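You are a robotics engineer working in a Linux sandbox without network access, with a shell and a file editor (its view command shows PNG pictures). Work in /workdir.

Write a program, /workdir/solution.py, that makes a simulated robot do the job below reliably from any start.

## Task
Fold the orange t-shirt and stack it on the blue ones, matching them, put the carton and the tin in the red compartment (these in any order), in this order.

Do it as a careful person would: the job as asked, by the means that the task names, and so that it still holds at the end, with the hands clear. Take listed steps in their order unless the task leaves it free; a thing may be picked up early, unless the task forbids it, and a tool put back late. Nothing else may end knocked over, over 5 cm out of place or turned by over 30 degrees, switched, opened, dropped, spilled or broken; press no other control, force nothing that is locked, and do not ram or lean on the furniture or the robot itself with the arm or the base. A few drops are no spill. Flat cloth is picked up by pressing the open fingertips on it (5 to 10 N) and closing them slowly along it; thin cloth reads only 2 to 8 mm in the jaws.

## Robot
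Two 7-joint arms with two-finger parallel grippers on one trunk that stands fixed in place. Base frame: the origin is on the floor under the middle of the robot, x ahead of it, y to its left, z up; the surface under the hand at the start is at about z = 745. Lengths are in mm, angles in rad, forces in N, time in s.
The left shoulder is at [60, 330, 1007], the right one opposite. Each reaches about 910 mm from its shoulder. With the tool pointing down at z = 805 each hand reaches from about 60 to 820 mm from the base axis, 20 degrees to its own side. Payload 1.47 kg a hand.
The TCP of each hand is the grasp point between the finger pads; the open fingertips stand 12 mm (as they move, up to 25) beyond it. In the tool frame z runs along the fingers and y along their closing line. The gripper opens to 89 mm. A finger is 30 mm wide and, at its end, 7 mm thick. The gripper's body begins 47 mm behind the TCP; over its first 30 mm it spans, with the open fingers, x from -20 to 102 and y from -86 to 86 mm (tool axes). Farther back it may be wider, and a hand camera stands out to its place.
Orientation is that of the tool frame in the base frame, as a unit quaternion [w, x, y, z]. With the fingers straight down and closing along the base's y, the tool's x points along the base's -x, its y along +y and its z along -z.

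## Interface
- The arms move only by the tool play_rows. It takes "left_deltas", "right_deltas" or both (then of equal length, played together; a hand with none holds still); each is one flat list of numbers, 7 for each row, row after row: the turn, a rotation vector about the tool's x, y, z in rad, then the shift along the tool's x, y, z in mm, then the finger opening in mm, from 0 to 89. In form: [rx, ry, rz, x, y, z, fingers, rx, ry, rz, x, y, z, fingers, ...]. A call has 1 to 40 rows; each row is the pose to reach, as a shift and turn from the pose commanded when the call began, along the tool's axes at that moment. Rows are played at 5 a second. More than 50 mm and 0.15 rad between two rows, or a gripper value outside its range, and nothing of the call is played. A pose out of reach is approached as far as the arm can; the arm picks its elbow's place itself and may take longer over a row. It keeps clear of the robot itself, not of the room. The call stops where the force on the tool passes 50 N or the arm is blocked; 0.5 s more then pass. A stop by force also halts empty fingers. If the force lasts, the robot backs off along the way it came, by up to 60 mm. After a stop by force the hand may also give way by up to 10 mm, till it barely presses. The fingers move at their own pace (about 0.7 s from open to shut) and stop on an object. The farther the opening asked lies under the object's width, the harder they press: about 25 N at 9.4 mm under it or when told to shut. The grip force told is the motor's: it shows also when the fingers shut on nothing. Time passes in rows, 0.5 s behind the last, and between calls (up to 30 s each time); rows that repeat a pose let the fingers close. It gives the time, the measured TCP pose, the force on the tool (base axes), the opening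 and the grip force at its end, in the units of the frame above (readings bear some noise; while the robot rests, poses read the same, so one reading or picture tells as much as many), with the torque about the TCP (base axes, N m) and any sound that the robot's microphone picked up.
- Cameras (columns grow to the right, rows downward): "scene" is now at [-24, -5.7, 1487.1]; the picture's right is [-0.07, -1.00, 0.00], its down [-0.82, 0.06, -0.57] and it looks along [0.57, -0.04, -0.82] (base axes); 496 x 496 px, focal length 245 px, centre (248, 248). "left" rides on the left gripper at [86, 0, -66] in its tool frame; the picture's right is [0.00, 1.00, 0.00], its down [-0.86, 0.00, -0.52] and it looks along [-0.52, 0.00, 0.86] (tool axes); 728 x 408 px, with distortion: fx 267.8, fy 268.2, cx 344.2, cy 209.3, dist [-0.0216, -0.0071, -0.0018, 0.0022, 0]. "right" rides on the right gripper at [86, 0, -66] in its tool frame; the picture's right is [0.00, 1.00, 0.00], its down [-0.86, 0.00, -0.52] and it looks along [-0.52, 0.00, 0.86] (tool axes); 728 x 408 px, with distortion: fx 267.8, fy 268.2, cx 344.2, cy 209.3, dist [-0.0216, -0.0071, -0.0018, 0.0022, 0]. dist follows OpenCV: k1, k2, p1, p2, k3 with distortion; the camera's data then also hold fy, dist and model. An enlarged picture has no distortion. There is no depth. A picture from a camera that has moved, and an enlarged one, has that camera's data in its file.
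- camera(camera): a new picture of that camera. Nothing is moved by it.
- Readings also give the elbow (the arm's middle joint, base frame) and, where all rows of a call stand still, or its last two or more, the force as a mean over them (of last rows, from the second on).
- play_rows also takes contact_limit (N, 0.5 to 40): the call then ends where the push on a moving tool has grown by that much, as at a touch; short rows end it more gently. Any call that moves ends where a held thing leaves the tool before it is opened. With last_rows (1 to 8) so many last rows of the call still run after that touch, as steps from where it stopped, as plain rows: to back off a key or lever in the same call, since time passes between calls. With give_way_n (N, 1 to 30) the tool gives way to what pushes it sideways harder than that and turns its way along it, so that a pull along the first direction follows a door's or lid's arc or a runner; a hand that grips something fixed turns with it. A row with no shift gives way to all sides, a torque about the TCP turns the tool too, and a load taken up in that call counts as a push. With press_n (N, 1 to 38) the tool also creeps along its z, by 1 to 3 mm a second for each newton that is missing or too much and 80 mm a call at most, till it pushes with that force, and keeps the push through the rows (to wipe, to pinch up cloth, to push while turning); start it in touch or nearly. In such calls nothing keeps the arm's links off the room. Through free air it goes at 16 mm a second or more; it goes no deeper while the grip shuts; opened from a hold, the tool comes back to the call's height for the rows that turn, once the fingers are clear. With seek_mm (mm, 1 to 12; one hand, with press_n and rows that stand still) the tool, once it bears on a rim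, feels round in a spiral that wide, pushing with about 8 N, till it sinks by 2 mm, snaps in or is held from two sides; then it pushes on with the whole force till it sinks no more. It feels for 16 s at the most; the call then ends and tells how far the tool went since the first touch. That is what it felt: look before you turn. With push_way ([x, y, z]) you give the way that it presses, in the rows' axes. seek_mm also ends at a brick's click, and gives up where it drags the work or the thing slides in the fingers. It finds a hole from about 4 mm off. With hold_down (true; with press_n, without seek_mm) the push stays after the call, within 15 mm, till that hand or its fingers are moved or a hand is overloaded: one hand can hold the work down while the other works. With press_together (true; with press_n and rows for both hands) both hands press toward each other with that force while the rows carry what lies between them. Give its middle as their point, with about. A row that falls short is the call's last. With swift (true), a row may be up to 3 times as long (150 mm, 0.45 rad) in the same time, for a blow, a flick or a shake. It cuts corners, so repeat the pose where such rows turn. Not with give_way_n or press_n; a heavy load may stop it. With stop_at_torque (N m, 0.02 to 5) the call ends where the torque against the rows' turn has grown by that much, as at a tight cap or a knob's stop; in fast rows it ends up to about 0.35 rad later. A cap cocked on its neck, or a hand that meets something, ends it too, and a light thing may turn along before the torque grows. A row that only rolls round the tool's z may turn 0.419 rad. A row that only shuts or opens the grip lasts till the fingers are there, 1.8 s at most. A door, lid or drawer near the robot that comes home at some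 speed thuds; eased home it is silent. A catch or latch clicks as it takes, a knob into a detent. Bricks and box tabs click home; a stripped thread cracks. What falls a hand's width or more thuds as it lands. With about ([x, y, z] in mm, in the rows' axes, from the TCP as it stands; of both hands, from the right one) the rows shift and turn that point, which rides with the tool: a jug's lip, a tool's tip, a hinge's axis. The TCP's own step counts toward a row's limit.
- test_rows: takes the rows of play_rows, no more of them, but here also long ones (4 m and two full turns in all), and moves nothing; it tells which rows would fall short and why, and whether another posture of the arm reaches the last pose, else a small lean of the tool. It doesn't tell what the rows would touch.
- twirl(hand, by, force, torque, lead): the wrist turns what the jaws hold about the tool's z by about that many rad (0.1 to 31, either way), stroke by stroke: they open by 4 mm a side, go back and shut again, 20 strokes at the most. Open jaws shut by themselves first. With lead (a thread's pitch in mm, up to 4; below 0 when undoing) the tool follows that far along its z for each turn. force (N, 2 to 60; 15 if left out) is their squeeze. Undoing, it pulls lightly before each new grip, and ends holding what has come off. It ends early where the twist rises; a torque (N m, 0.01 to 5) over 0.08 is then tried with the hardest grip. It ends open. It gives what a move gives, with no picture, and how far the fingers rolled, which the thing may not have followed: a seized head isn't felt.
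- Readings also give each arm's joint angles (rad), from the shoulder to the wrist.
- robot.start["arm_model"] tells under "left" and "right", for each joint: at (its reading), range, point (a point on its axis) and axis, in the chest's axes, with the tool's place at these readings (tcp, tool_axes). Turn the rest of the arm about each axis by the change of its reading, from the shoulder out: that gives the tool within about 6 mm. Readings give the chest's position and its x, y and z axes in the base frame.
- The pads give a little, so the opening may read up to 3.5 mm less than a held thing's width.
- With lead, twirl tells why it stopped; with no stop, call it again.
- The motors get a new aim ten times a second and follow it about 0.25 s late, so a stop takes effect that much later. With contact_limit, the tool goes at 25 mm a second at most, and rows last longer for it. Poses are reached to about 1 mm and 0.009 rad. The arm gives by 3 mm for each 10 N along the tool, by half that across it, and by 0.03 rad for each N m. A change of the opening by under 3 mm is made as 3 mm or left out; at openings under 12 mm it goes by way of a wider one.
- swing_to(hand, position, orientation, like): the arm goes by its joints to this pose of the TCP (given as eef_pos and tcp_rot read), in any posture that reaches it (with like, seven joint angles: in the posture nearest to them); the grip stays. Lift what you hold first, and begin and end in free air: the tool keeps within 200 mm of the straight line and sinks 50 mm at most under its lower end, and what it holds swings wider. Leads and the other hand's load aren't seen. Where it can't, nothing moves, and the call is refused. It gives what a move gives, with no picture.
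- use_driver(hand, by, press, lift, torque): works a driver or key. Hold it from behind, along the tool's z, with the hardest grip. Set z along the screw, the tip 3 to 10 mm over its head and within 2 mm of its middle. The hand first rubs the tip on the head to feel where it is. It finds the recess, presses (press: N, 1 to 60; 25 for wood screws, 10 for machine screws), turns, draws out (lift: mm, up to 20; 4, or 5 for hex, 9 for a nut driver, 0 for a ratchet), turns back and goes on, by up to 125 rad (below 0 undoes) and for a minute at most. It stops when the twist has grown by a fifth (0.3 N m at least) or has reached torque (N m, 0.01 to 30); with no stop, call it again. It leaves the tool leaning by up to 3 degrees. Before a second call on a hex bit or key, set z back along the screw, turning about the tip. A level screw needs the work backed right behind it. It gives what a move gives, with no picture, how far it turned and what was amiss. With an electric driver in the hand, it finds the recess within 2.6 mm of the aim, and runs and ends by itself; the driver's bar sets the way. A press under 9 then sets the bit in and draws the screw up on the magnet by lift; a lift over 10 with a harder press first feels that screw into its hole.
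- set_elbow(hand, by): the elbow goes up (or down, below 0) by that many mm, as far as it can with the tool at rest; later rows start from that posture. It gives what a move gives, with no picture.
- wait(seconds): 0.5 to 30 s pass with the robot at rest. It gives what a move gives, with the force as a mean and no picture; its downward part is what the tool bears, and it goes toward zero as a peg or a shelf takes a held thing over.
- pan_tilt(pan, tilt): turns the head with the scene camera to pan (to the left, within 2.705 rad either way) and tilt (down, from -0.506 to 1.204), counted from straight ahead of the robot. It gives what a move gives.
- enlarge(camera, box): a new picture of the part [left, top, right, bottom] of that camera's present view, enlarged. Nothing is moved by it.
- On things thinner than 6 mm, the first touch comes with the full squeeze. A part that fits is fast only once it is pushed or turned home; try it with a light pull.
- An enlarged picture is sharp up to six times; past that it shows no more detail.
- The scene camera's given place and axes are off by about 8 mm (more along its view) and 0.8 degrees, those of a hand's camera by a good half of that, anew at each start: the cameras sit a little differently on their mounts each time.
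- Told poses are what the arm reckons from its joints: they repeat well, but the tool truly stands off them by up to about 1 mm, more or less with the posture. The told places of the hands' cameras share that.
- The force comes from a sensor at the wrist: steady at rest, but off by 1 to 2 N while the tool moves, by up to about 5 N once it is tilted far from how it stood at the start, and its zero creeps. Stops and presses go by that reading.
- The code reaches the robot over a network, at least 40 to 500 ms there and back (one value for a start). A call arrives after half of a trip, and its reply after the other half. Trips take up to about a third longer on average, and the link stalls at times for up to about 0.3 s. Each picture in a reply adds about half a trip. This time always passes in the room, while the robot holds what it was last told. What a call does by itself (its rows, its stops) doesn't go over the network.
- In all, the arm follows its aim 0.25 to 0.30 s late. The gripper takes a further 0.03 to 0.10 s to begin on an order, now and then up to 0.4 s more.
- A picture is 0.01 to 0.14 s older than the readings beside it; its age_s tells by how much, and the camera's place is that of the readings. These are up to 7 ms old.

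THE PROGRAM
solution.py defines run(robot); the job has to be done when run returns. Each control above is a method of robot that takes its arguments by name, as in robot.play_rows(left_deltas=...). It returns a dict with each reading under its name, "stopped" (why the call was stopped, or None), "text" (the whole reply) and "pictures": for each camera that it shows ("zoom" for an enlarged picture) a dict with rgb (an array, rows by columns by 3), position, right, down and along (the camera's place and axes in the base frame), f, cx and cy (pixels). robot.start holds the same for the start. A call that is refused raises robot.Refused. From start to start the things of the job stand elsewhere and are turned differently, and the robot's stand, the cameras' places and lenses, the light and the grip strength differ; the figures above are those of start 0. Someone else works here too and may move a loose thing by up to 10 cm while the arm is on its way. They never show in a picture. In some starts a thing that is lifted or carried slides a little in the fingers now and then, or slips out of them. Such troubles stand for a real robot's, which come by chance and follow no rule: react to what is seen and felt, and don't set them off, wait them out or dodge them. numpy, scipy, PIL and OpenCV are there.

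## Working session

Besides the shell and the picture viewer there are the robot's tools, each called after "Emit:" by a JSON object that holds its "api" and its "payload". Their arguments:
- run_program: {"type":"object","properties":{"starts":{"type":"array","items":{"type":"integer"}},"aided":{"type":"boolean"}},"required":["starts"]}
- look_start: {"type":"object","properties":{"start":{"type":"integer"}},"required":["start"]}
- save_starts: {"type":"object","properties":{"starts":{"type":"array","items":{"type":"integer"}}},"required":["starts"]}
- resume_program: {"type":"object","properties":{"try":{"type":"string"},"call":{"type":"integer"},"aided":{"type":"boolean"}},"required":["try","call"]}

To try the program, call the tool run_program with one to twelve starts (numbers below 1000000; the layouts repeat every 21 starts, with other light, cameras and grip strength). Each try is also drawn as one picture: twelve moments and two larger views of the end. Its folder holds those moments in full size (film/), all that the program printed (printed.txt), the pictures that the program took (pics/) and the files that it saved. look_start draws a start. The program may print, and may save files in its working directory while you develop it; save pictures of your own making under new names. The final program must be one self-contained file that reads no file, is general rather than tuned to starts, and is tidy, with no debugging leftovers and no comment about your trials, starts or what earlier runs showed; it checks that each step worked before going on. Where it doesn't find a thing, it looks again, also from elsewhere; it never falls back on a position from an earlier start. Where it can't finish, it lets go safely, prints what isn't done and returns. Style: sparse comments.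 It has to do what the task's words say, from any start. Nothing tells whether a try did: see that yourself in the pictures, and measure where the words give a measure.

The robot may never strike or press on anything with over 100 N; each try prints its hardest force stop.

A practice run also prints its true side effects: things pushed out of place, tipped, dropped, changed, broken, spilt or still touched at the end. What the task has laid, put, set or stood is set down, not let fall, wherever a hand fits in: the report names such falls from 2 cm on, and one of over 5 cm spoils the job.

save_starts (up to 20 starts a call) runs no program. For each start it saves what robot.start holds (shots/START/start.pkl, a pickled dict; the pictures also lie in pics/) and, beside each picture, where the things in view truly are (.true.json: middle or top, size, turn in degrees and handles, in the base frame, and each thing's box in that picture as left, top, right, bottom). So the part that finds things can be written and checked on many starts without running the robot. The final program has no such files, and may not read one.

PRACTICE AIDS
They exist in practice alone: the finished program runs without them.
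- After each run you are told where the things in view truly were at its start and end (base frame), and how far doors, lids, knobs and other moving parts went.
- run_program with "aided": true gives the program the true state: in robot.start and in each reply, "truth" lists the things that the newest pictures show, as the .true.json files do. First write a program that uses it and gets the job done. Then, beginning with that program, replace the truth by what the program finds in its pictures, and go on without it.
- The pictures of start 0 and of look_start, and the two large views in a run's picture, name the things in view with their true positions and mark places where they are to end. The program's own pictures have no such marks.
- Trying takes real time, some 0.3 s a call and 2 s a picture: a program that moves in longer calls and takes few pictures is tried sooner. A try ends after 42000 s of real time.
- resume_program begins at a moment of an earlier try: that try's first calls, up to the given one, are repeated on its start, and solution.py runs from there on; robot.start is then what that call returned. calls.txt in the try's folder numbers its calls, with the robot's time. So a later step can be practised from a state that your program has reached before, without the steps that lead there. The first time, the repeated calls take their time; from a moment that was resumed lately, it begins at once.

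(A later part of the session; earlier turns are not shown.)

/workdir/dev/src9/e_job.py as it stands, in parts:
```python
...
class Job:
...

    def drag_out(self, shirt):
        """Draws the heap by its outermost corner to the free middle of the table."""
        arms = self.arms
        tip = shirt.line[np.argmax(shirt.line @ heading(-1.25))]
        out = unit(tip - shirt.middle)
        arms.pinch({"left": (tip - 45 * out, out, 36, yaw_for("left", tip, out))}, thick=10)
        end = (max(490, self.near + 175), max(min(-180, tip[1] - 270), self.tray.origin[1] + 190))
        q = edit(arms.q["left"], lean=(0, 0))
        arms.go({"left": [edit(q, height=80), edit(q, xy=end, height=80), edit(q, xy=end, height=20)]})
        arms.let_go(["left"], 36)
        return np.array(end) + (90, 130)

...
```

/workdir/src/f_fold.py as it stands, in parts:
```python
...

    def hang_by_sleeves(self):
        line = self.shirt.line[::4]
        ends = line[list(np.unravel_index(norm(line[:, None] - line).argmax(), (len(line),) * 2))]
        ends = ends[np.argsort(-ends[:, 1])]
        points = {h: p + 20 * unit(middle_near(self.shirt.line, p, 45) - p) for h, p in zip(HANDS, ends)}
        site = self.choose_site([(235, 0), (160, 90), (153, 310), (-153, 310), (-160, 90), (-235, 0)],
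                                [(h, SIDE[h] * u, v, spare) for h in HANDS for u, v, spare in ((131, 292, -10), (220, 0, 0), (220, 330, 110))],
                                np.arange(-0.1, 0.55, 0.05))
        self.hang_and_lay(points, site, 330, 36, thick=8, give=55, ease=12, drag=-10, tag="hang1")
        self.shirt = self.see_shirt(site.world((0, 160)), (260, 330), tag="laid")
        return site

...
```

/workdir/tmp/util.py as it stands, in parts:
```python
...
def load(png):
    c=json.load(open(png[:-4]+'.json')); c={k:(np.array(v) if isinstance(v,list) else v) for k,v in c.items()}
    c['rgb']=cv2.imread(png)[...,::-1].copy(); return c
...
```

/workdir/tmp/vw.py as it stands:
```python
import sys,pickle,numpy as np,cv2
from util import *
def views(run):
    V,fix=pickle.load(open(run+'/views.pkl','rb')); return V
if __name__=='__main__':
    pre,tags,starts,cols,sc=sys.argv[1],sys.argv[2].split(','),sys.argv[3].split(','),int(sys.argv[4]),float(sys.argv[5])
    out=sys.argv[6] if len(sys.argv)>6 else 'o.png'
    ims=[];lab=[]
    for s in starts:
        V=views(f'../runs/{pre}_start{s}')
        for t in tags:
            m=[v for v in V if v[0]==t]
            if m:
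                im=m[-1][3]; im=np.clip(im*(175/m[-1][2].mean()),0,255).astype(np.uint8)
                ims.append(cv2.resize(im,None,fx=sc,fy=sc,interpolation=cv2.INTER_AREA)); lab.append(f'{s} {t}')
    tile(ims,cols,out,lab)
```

Emit:
{"api": "run_program", "payload": {"starts": [0,1,2,3,4,5,6,7,8,18,10,14], "aided": true}}

```text
start 0: the program ran to its end; ended at 250 s after 103 calls; force stops 0; side effects: none; picture: runs/010_start0/film.png
truly, at the start (base frame, mm): orange t-shirt middle [657.0, 272.0, 777.0], its own corners (two of the hem, then the upper outer ends) [[578.0, 278.0, 746.0], [651.0, 276.0, 746.0], [693.0, 167.0, 746.0], [613.0, 356.0, 746.0]], the middle of its top edge [737.0, 238.0, 750.0], 21% lying open; carton middle [389.0, 164.0, 757.0], turned 0.0 degrees; red compartment top [561.0, -519.0, 750.0], turned -86.0 degrees; tin middle [281.0, 200.0, 758.0], turned -113.0 degrees
truly, at the end (base frame, mm): orange t-shirt middle [405.0, -534.0, 809.0], its own corners (two of the hem, then the upper outer ends) [[449.0, -487.0, 796.0], [376.0, -543.0, 793.0], [480.0, -543.0, 792.0], [466.0, -560.0, 818.0]], the middle of its top edge [501.0, -522.0, 805.0], 30% lying open; carton middle [389.0, 164.0, 757.0], turned 0.0 degrees; red compartment top [561.0, -519.0, 750.0], turned -86.0 degrees; tin middle [281.0, 200.0, 758.0], turned -113.0 degrees; folded blue t-shirt middle [382.0, -530.0, 781.0], turned -86.0 degrees; gift tray middle [428.0, -527.0, 756.0], turned -86.0 degrees; folded blue t-shirt middle [389.0, -528.0, 760.0], turned -86.0 degrees

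start 1: the program ran to its end; ended at 242 s after 100 calls; force stops 0; side effects: none; picture: runs/010_start1/film.png
truly, at the start (base frame, mm): orange t-shirt middle [584.0, 223.0, 777.0], its own corners (two of the hem, then the upper outer ends) [[510.0, 195.0, 746.0], [577.0, 224.0, 746.0], [660.0, 142.0, 746.0], [509.0, 280.0, 746.0]], the middle of its top edge [671.0, 226.0, 750.0], 21% lying open; carton middle [408.0, 127.0, 757.0], turned 75.0 degrees; red compartment top [576.0, -590.0, 750.0], turned -96.0 degrees; tin middle [277.0, 171.0, 758.0], turned -82.0 degrees
truly, at the end (base frame, mm): orange t-shirt middle [441.0, -564.0, 803.0], its own corners (two of the hem, then the upper outer ends) [[483.0, -560.0, 840.0], [455.0, -452.0, 770.0], [614.0, -533.0, 763.0], [407.0, -581.0, 836.0]], the middle of its top edge [496.0, -623.0, 799.0], 33% lying open; carton middle [408.0, 127.0, 757.0], turned 75.0 degrees; red compartment top [576.0, -590.0, 750.0], turned -96.0 degrees; tin middle [277.0, 171.0, 758.0], turned -82.0 degrees; folded blue t-shirt middle [397.0, -572.0, 781.0], turned -96.0 degrees; gift tray middle [443.0, -577.0, 756.0], turned -96.0 degrees; folded blue t-shirt middle [401.0, -578.0, 760.0], turned -96.0 degrees

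start 2: the program ran to its end; ended at 270 s after 103 calls; force stops 0; side effects: none; picture: runs/010_start2/film.png
truly, at the start (base frame, mm): orange t-shirt middle [735.0, 321.0, 777.0], its own corners (two of the hem, then the upper outer ends) [[658.0, 304.0, 746.0], [728.0, 323.0, 746.0], [800.0, 231.0, 746.0], [669.0, 388.0, 746.0]], the middle of its top edge [822.0, 311.0, 750.0], 21% lying open; carton middle [470.0, 251.0, 757.0], turned -170.0 degrees; red compartment top [607.0, -425.0, 750.0], turned -90.0 degrees; tin middle [384.0, 328.0, 758.0], turned -70.0 degrees
truly, at the end (base frame, mm): orange t-shirt middle [411.0, -446.0, 812.0], its own corners (two of the hem, then the upper outer ends) [[499.0, -440.0, 799.0], [495.0, -458.0, 799.0], [394.0, -424.0, 817.0], [423.0, -468.0, 835.0]], the middle of its top edge [478.0, -477.0, 836.0], 25% lying open; carton middle [470.0, 251.0, 757.0], turned -170.0 degrees; red compartment top [607.0, -425.0, 750.0], turned -90.0 degrees; tin middle [384.0, 328.0, 758.0], turned -70.0 degrees; folded blue t-shirt middle [427.0, -425.0, 781.0], turned -90.0 degrees; gift tray middle [473.0, -425.0, 756.0], turned -90.0 degrees; folded blue t-shirt middle [432.0, -426.0, 760.0], turned -90.0 degrees

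start 3: the program ran to its end; ended at 267 s after 101 calls; force stops 0; side effects: none; picture: runs/010_start3/film.png
truly, at the start (base frame, mm): orange t-shirt middle [693.0, 149.0, 777.0], its own corners (two of the hem, then the upper outer ends) [[618.0, 124.0, 746.0], [686.0, 151.0, 746.0], [767.0, 67.0, 746.0], [620.0, 209.0, 746.0]], the middle of its top edge [780.0, 150.0, 750.0], 20% lying open; carton middle [381.0, 123.0, 757.0], turned -125.0 degrees; red compartment top [566.0, -589.0, 750.0], turned -94.0 degrees; tin middle [294.0, 145.0, 758.0], turned -98.0 degrees
truly, at the end (base frame, mm): orange t-shirt middle [357.0, -577.0, 807.0], its own corners (two of the hem, then the upper outer ends) [[430.0, -559.0, 808.0], [412.0, -656.0, 801.0], [382.0, -551.0, 812.0], [418.0, -624.0, 809.0]], the middle of its top edge [458.0, -597.0, 810.0], 26% lying open; carton middle [424.0, 209.0, 757.0], turned -124.0 degrees; red compartment top [566.0, -589.0, 750.0], turned -94.0 degrees; tin middle [294.0, 145.0, 758.0], turned -98.0 degrees; folded blue t-shirt middle [386.0, -576.0, 781.0], turned -94.0 degrees; gift tray middle [432.0, -580.0, 756.0], turned -94.0 degrees; folded blue t-shirt middle [391.0, -581.0, 760.0], turned -94.0 degrees

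start 4: the program ran to its end; ended at 265 s after 97 calls; force stops 0; side effects: none; picture: runs/010_start4/film.png
truly, at the start (base frame, mm): orange t-shirt middle [694.0, 264.0, 777.0], its own corners (two of the hem, then the upper outer ends) [[615.0, 260.0, 746.0], [687.0, 268.0, 746.0], [743.0, 165.0, 746.0], [639.0, 342.0, 746.0]], the middle of its top edge [778.0, 241.0, 750.0], 21% lying open; carton middle [505.0, 174.0, 757.0], turned 158.0 degrees; red compartment top [670.0, -536.0, 750.0], turned -92.0 degrees; tin middle [373.0, 223.0, 758.0], turned -80.0 degrees
truly, at the end (base frame, mm): orange t-shirt middle [540.0, -409.0, 783.0], its own corners (two of the hem, then the upper outer ends) [[402.0, -500.0, 804.0], [554.0, -405.0, 789.0], [511.0, -363.0, 759.0], [557.0, -345.0, 778.0]], the middle of its top edge [455.0, -365.0, 747.0], 29% lying open; carton middle [505.0, 174.0, 757.0], turned 158.0 degrees; red compartment top [670.0, -536.0, 750.0], turned -92.0 degrees; tin middle [373.0, 223.0, 758.0], turned -80.0 degrees; folded blue t-shirt middle [490.0, -530.0, 781.0], turned -92.0 degrees; folded blue t-shirt middle [495.0, -533.0, 760.0], turned -92.0 degrees; gift tray middle [536.0, -532.0, 756.0], turned -92.0 degrees

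start 5: the program ran to its end; ended at 253 s after 98 calls; force stops 0; side effects: none; picture: runs/010_start5/film.png
truly, at the start (base frame, mm): orange t-shirt middle [663.0, 222.0, 777.0], its own corners (two of the hem, then the upper outer ends) [[588.0, 248.0, 746.0], [658.0, 227.0, 746.0], [671.0, 111.0, 746.0], [642.0, 314.0, 746.0]], the middle of its top edge [732.0, 169.0, 750.0], 20% lying open; carton middle [435.0, 224.0, 757.0], turned 93.0 degrees; red compartment top [571.0, -489.0, 750.0], turned -92.0 degrees; tin middle [283.0, 269.0, 758.0], turned -94.0 degrees
truly, at the end (base frame, mm): orange t-shirt middle [394.0, -479.0, 814.0], its own corners (two of the hem, then the upper outer ends) [[452.0, -402.0, 793.0], [456.0, -501.0, 795.0], [387.0, -516.0, 830.0], [427.0, -515.0, 828.0]], the middle of its top edge [476.0, -506.0, 835.0], 23% lying open; carton middle [435.0, 224.0, 757.0], turned 93.0 degrees; red compartment top [571.0, -489.0, 750.0], turned -92.0 degrees; tin middle [283.0, 269.0, 758.0], turned -94.0 degrees; folded blue t-shirt middle [391.0, -482.0, 781.0], turned -92.0 degrees; gift tray middle [437.0, -484.0, 756.0], turned -92.0 degrees; folded blue t-shirt middle [395.0, -485.0, 760.0], turned -92.0 degrees

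start 6: the program ran to its end; ended at 177 s after 70 calls; force stops 0; side effects: none; picture: runs/010_start6/film.png
truly, at the start (base frame, mm): orange t-shirt middle [653.0, 277.0, 777.0], its own corners (two of the hem, then the upper outer ends) [[577.0, 300.0, 746.0], [648.0, 282.0, 746.0], [666.0, 167.0, 746.0], [627.0, 368.0, 746.0]], the middle of its top edge [724.0, 227.0, 750.0], 20% lying open; carton middle [432.0, 264.0, 757.0], turned -21.0 degrees; red compartment top [571.0, -477.0, 750.0], turned -91.0 degrees; tin middle [334.0, 256.0, 758.0], turned -97.0 degrees
truly, at the end (base frame, mm): orange t-shirt middle [422.0, -103.0, 755.0], its own corners (two of the hem, then the upper outer ends) [[451.0, 132.0, 755.0], [521.0, 58.0, 747.0], [459.0, -252.0, 754.0], [569.0, -176.0, 750.0]], the middle of its top edge [330.0, -270.0, 765.0], 48% lying open; carton middle [432.0, 264.0, 757.0], turned -21.0 degrees; red compartment top [571.0, -477.0, 750.0], turned -91.0 degrees; tin middle [334.0, 256.0, 758.0], turned -97.0 degrees; folded blue t-shirt middle [391.0, -475.0, 781.0], turned -91.0 degrees; gift tray middle [437.0, -476.0, 756.0], turned -91.0 degrees; folded blue t-shirt middle [396.0, -477.0, 760.0], turned -91.0 degrees
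crash

start 7: the program ran to its end; ended at 166 s after 65 calls; force stops 0; side effects: none; picture: runs/010_start7/film.png
truly, at the start (base frame, mm): orange t-shirt middle [723.0, 288.0, 777.0], its own corners (two of the hem, then the upper outer ends) [[644.0, 277.0, 746.0], [716.0, 290.0, 746.0], [780.0, 193.0, 746.0], [663.0, 360.0, 746.0]], the middle of its top edge [809.0, 271.0, 750.0], 20% lying open; carton middle [486.0, 326.0, 757.0], turned -70.0 degrees; red compartment top [611.0, -451.0, 750.0], turned -99.0 degrees; tin middle [377.0, 308.0, 758.0], turned -98.0 degrees
truly, at the end (base frame, mm): orange t-shirt middle [491.0, -228.0, 765.0], its own corners (two of the hem, then the upper outer ends) [[647.0, -253.0, 759.0], [594.0, -185.0, 746.0], [536.0, -296.0, 763.0], [451.0, -243.0, 783.0]], the middle of its top edge [356.0, -271.0, 746.0], 33% lying open; carton middle [486.0, 326.0, 757.0], turned -70.0 degrees; red compartment top [611.0, -451.0, 750.0], turned -99.0 degrees; tin middle [377.0, 308.0, 758.0], turned -98.0 degrees; folded blue t-shirt middle [433.0, -423.0, 781.0], turned -99.0 degrees; gift tray middle [479.0, -430.0, 756.0], turned -99.0 degrees; folded blue t-shirt middle [437.0, -432.0, 760.0], turned -99.0 degrees
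crash

start 8: the program ran to its end; ended at 282 s after 101 calls; force stops 0; side effects: none; picture: runs/010_start8/film.png
truly, at the start (base frame, mm): orange t-shirt middle [703.0, 184.0, 777.0], its own corners (two of the hem, then the upper outer ends) [[624.0, 172.0, 746.0], [696.0, 187.0, 746.0], [761.0, 90.0, 746.0], [641.0, 256.0, 746.0]], the middle of its top edge [789.0, 169.0, 750.0], 21% lying open; carton middle [437.0, 217.0, 757.0], turned 93.0 degrees; red compartment top [634.0, -534.0, 750.0], turned -91.0 degrees; tin middle [358.0, 211.0, 758.0], turned -62.0 degrees
truly, at the end (base frame, mm): orange t-shirt middle [442.0, -529.0, 808.0], its own corners (two of the hem, then the upper outer ends) [[574.0, -477.0, 801.0], [553.0, -542.0, 810.0], [424.0, -516.0, 807.0], [455.0, -584.0, 806.0]], the middle of its top edge [528.0, -554.0, 816.0], 25% lying open; carton middle [437.0, 217.0, 757.0], turned 93.0 degrees; red compartment top [634.0, -534.0, 750.0], turned -91.0 degrees; tin middle [358.0, 211.0, 758.0], turned -62.0 degrees; folded blue t-shirt middle [454.0, -529.0, 781.0], turned -91.0 degrees; gift tray middle [500.0, -530.0, 756.0], turned -91.0 degrees; folded blue t-shirt middle [458.0, -531.0, 760.0], turned -91.0 degrees

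start 18: the program ran to its end; ended at 121 s after 53 calls; force stops 1, the hardest at 50 N; side effects: gift tee is still touched; picture: runs/010_start18/film.png
truly, at the start (base frame, mm): orange t-shirt middle [700.0, 228.0, 777.0], its own corners (two of the hem, then the upper outer ends) [[622.0, 243.0, 746.0], [694.0, 233.0, 746.0], [724.0, 120.0, 746.0], [665.0, 316.0, 746.0]], the middle of its top edge [776.0, 186.0, 750.0], 21% lying open; carton middle [465.0, 156.0, 757.0], turned -142.0 degrees; red compartment top [623.0, -516.0, 750.0], turned -87.0 degrees; tin middle [339.0, 188.0, 758.0], turned -102.0 degrees
truly, at the end (base frame, mm): orange t-shirt middle [528.0, -126.0, 751.0], its own corners (two of the hem, then the upper outer ends) [[348.0, 35.0, 756.0], [313.0, -271.0, 757.0], [648.0, -329.0, 748.0], [632.0, 45.0, 746.0]], the middle of its top edge [718.0, -119.0, 748.0], 85% lying open; carton middle [465.0, 156.0, 757.0], turned -142.0 degrees; red compartment top [623.0, -516.0, 750.0], turned -87.0 degrees; tin middle [339.0, 188.0, 758.0], turned -102.0 degrees; folded blue t-shirt middle [443.0, -526.0, 781.0], turned -87.0 degrees; gift tray middle [489.0, -524.0, 756.0], turned -87.0 degrees; folded blue t-shirt middle [450.0, -524.0, 760.0], turned -87.0 degrees
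crash

start 10: the program ran to its end; ended at 182 s after 70 calls; force stops 1, the hardest at 55 N; side effects: gift tee is still touched; picture: runs/010_start10/film.png
truly, at the start (base frame, mm): orange t-shirt middle [668.0, 290.0, 777.0], its own corners (two of the hem, then the upper outer ends) [[592.0, 314.0, 746.0], [663.0, 295.0, 746.0], [679.0, 180.0, 746.0], [644.0, 381.0, 746.0]], the middle of its top edge [739.0, 239.0, 750.0], 21% lying open; carton middle [408.0, 244.0, 757.0], turned -95.0 degrees; red compartment top [557.0, -475.0, 750.0], turned -90.0 degrees; tin middle [325.0, 260.0, 758.0], turned -56.0 degrees
truly, at the end (base frame, mm): orange t-shirt middle [458.0, -91.0, 755.0], its own corners (two of the hem, then the upper outer ends) [[448.0, -16.0, 764.0], [566.0, 81.0, 746.0], [626.0, -225.0, 760.0], [402.0, -220.0, 751.0]], the middle of its top edge [378.0, -237.0, 747.0], 55% lying open; carton middle [408.0, 244.0, 757.0], turned -95.0 degrees; red compartment top [557.0, -475.0, 750.0], turned -90.0 degrees; tin middle [325.0, 260.0, 758.0], turned -56.0 degrees; folded blue t-shirt middle [383.0, -476.0, 760.0], turned -90.0 degrees; folded blue t-shirt middle [377.0, -475.0, 781.0], turned -90.0 degrees; gift tray middle [423.0, -475.0, 756.0], turned -90.0 degrees
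crash

start 14: the program ran to its end; ended at 225 s after 93 calls; force stops 0; side effects: none; picture: runs/010_start14/film.png
truly, at the start (base frame, mm): orange t-shirt middle [713.0, 245.0, 777.0], its own corners (two of the hem, then the upper outer ends) [[633.0, 248.0, 746.0], [707.0, 249.0, 746.0], [753.0, 142.0, 746.0], [665.0, 327.0, 746.0]], the middle of its top edge [794.0, 214.0, 750.0], 20% lying open; carton middle [460.0, 168.0, 757.0], turned 36.0 degrees; red compartment top [614.0, -529.0, 750.0], turned -89.0 degrees; tin middle [350.0, 233.0, 758.0], turned -106.0 degrees
truly, at the end (base frame, mm): orange t-shirt middle [417.0, -538.0, 807.0], its own corners (two of the hem, then the upper outer ends) [[486.0, -438.0, 806.0], [550.0, -600.0, 756.0], [367.0, -453.0, 804.0], [461.0, -442.0, 792.0]], the middle of its top edge [483.0, -568.0, 817.0], 27% lying open; carton middle [460.0, 168.0, 757.0], turned 36.0 degrees; red compartment top [614.0, -529.0, 750.0], turned -89.0 degrees; tin middle [350.0, 233.0, 758.0], turned -106.0 degrees; folded blue t-shirt middle [434.0, -532.0, 781.0], turned -89.0 degrees; gift tray middle [480.0, -531.0, 756.0], turned -89.0 degrees; folded blue t-shirt middle [440.0, -532.0, 760.0], turned -89.0 degrees
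```

```bash
cd /workdir/tmp; python vw.py 010 laid,flat,side1,side2,half,top 0,1,2,3,4,5 6 0.45 o1.png; python vw.py 010 laid,flat,side1,side2,half,top 8,14,6,10,7,18 6 0.45 o2.png
```

```text
(no output)
```

View /workdir/tmp/o1.png

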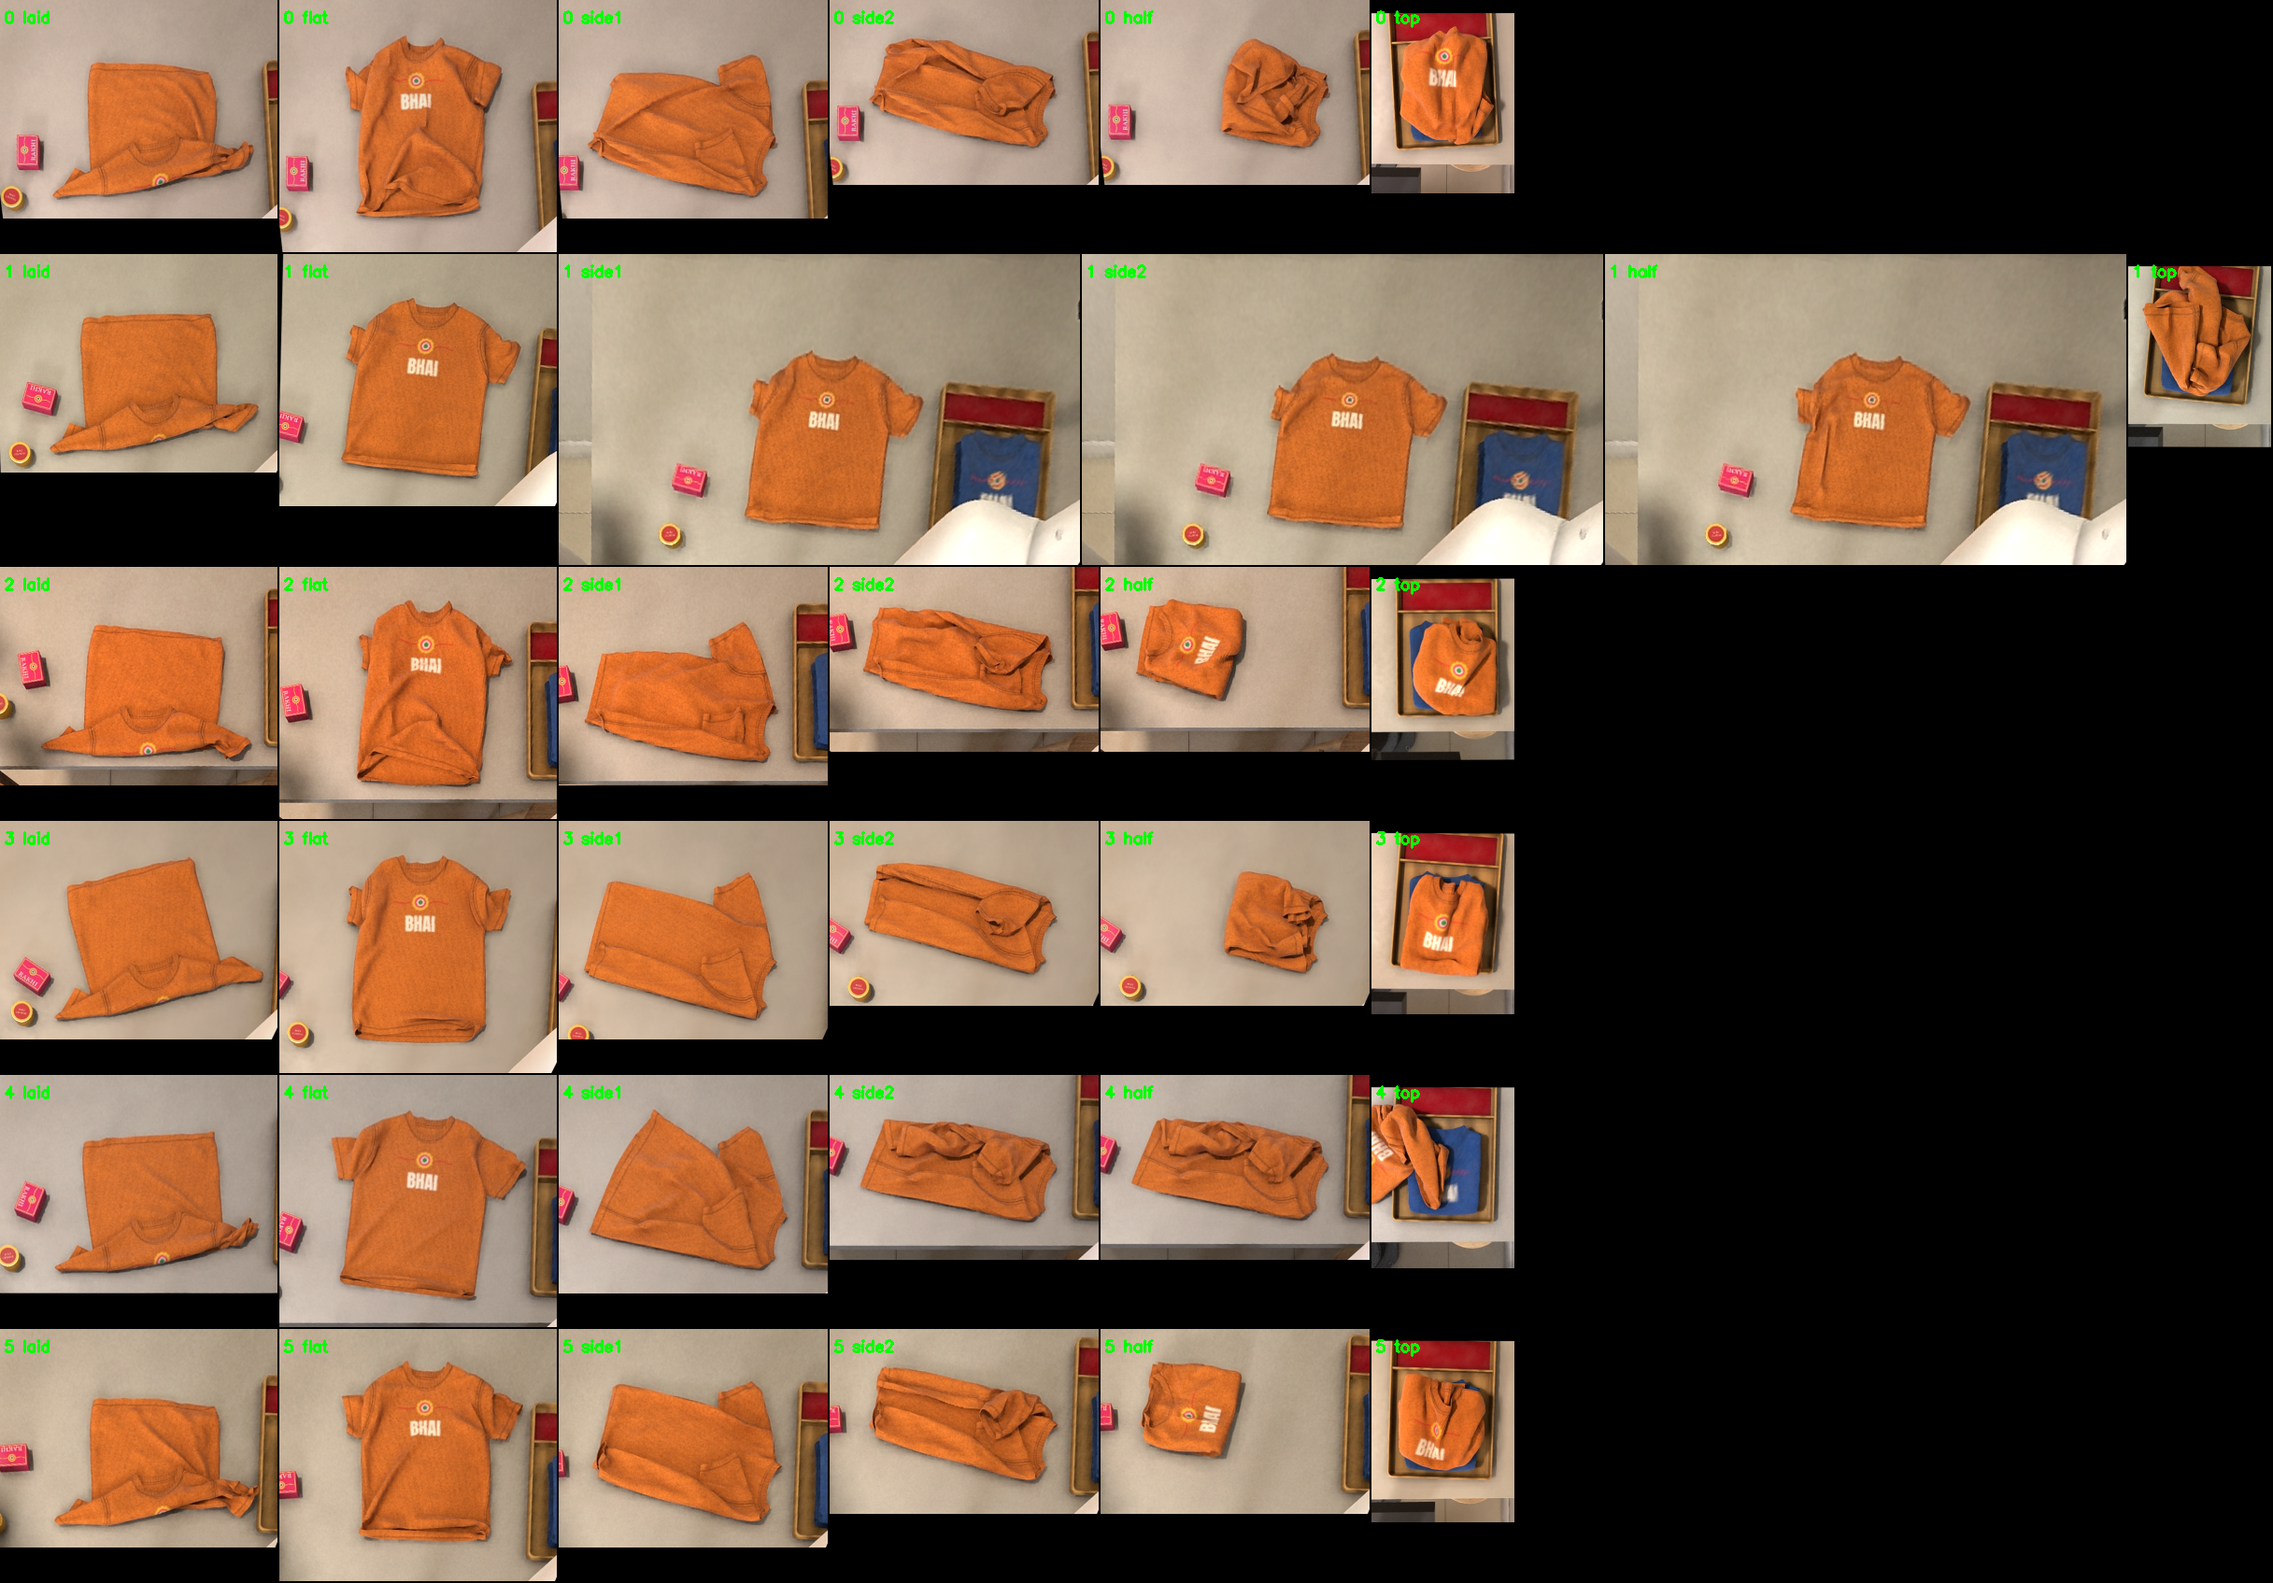

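View /workdir/tmp/o2.png

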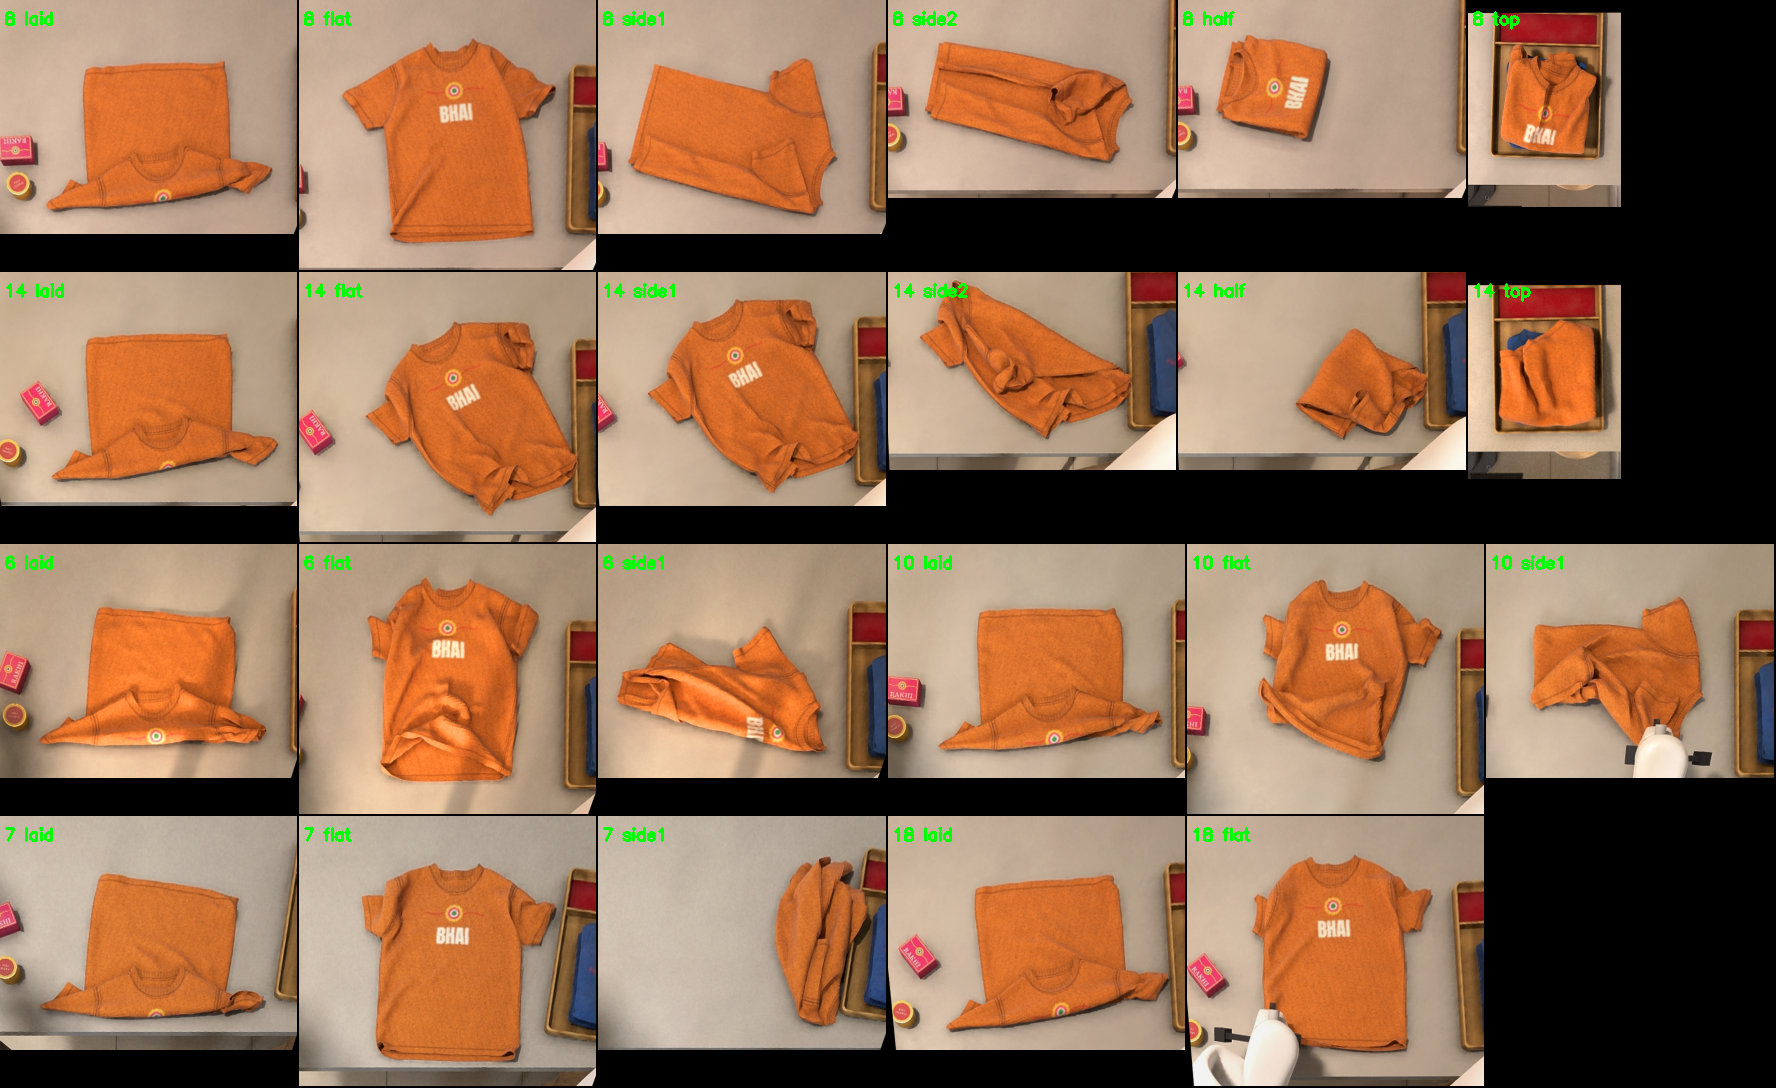

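```bash
cd /workdir/tmp; cat > sm.py <<'E'
import sys,re,pickle,numpy as np
pre=sys.argv[1]
for s in sys.argv[2].split(','):
    N=open(f'../runs/{pre}_start{s}/notes.txt').read().split('\n'); L=pickle.load(open(f'../runs/{pre}_start{s}/log.pkl','rb'))
    out=[];prev=''
    for i,l in enumerate(N):
        m=re.match(r'(\d+) (\w+) (\S*)',l)
        if m:
            r=L[int(m[1])-1][1]; st=m[3]; w='%.1f/%.1f'%(r.get('left_grip_width',0),r.get('right_grip_width',0))
            if m[2]=='play_' and st.endswith('pinch') and prev.endswith('pinch'): out.append('['+st.split('/')[0][:12]+' '+w+']')
            txt=[str(v)[:70] for k,v in r.items() if 'reach' in k]
            if txt: out.append('#%s REACH %s'%(m[1],txt[0]))
            if r.get('stopped') and 'as much as was asked' not in r['stopped']: out.append('#%s STOP %s'%(m[1],r['stopped'][:110]))
            prev=st if m[2]=='play_' else ''
        elif l.startswith(('REFUSED','solution.Tr','Trouble','Value','Index','Key','Name','Type','Attr')) or (len(sys.argv)>3 and l.startswith(tuple(sys.argv[3].split(',')))): out.append(l[:70].replace('spacing ',''))
    print(s,' '.join(out))
E
python sm.py 010 0,1,2,3,4,5,6,7,8,18,10,14 spacing | sed 's/hang_by_//g; s/the arm would //g; s/drag_out/drag/; s/(row [0-9]*: /(/g' | cut -c1-700
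```

```text
0 [drag 3.6/0.0] [slee 3.6/5.6] hang1 406 458 [hem 6.8/2.4] hang2 228 253 [first_side 4.0/3.2] hang3 362 384 [second_side 2.4/2.4] [fold_half 2.4/2.4] [stack 29.6/4.8]
1 [drag 2.8/0.0] [slee 3.9/4.8] hang1 409 457 [hem 3.9/3.7] hang2 251 268 #54 REACH row 18 (meet the robot's body; short by 19.0 mm  [first_side 0.0/3.7] [second_side 2.1/0.0] [fold_half 0.0/3.9] [stack 26.0/4.8]
2 [drag 2.9/0.0] [slee 3.5/6.1] hang1 422 473 [hem 2.0/5.5] hang2 226 252 [first_side 2.3/4.1] hang3 375 397 [second_side 3.2/2.3] [fold_half 3.2/2.0] [stack 29.9/6.7]
3 [drag 2.4/0.0] [slee 3.1/7.2] hang1 409 477 [hem 3.1/4.3] hang2 225 241 #54 REACH row 17 (meet the robot's body; short by 32.0 mm  #55 REACH row 3 (meet the robot's body; short by 8.0 mm and [first_side 2.9/5.5] hang3 392 419 #67 REACH row 9 (joint 1, 5 at its end (1 is at the shoulder); short by 3 [second_side 4.1/2.9] [fold_half 27.6/3.6] [stack 27.6/6.7]
4 [drag 3.6/0.0] [slee 3.6/4.4] hang1 405 464 [hem 2.4/4.4] hang2 258 290 #50 REACH row 8 (joint 1, 5 at its end (1 is at the shoulder); short by 1 [first_side 2.4/4.4] hang3 370 392 #62 REACH row 9 (joint 1, 5 at its end (1 is at the shoulder); short by 1 [second_side 2.8/1.6] [fold_half 0.0/2.4] [stack 26.0/2.8]
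5 [drag 4.0/0.0] [slee 4.0/8.4] hang1 405 455 [hem 6.4/4.8] hang2 238 266 #49 REACH row 17 (joint 4, 7 at its end (1 is at the shoulder); short by #50 REACH row 4 (joint 4, 7 at its end (1 is at the shoulder); short by 9 [first_side 3.2/8.4] hang3 361 388 #61 REACH row 13 (joint 4, 7 at its end (1 is at the shoulder); short by #62 REACH row 5 (meet the robot's body; short by 21.0 mm an [second_side 4.0/2.0] [fold_half 2.8/2.8] [stack 30.0/4.0]
6 [drag 5.2/0.0] [slee 5.6/7.2] hang1 402 464 [hem 2.4/2.4] hang2 215 236 [first_side 2.4/2.8] hang3 420 442 #66 REACH row 15 (meet the robot's body; short by 25.0 mm 
7 [drag 3.1/0.0] [slee 3.7/8.5] hang1 408 461 [hem 7.1/3.1] hang2 232 250 [first_side 1.4/3.1] #58 STOP stopped in row 29 (left hand): the held thing left the tool; the commanded pose is now the measured one hang3 383 410
8 [drag 2.9/0.0] [slee 3.6/4.0] hang1 407 465 [hem 7.6/2.9] hang2 257 289 [first_side 3.2/3.6] #58 REACH row 9 (meet the other arm; short by 32.0 mm and 0 hang3 381 403 [second_side 4.4/1.1] [fold_half 2.5/2.5] [stack 29.6/4.8]
18 [drag 3.3/0.0] [slee 3.6/3.9] hang1 409 470 [hem 8.1/4.8] hang2 253 276 #49 REACH row 18 (joint 4, 7 at its end (1 is at the shoulder); short by #50 REACH row 3 (meet the robot's body; short by 6.0 mm and #51 STOP stopped (left hand): the force on the tool passed its limit at 50 N (the readings are from after the stop); th
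10 [drag 4.5/0.0] [slee 3.8/8.3] hang1 409 467 [hem 1.9/2.6] hang2 225 251 #54 REACH row 17 (joint 4, 7 at its end (1 is at the shoulder); short by #55 REACH row 4 (joint 4, 7 at its end (1 is at the shoulder); short by 9 [first_side 2.6/5.8] hang3 277 299 #67 REACH row 3 (meet the robot's body; short by 5.0 mm and #69 STOP stopped (right hand): the force on the tool passed its limit at 55 N (the readings are from after the stop); t
14 [drag 3.1/0.0] [slee 3.5/4.5] hang1 416 473 [hem 6.6/6.3] hang2 233 256 #49 REACH row 18 (joint 4, 7 at its end (1 is at the shoulder); short by #50 REACH row 3 (meet the robot's body; short by 4.0 mm and REFUSED swing_to it found no way there; nothing moved #55 REACH row 16 (meet the other arm; short by 10.0 mm and #56 REACH row 1 (meet the other arm; short by 42.0 mm and 0 [first_side 0.0/0.0] [second_side 2.8/3.5] [fold_half 27.6/3.1] [stack 27.6/5.9]
```

```bash
cd /workdir; ls; ls src dev tmp | head -100; wc -l src/*.py dev/*.py
```

```text
dev
pics
runs
shots
solution.py
src
start0
tmp
dev:
base.py
e1.py
e2.py
e3.py
e4.py
e5.py
e6.py
hooks.py
mock.py
mock2.py
src9
v10.py
v9.py

src:
a_geom.py
b_vision.py
c_shapes.py
d_arms.py
e_job.py
f_fold.py
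g_things.py
h_run.py

tmp:
a.png
all.png
b.png
cal.py
col.py
dry.py
h.py
j.py
lay.py
log.pkl
m.py
mont.py
notes.txt
o.png
o1.png
o2.png
o3.png
o4.png
o5.png
r.py
rt.py
sm.py
t1.py
t2.py
t3.py
tags.py
util.py
views.pkl
vis.py
vw.py
   58 src/a_geom.py
   74 src/b_vision.py
  129 src/c_shapes.py
  193 src/d_arms.py
  101 src/e_job.py
  198 src/f_fold.py
   46 src/g_things.py
   19 src/h_run.py
  143 dev/base.py
   21 dev/e1.py
   24 dev/e2.py
   24 dev/e3.py
   38 dev/e4.py
   30 dev/e5.py
  128 dev/e6.py
   49 dev/hooks.py
   30 dev/mock.py
   29 dev/mock2.py
    5 dev/v10.py
    6 dev/v9.py
 1345 total
```

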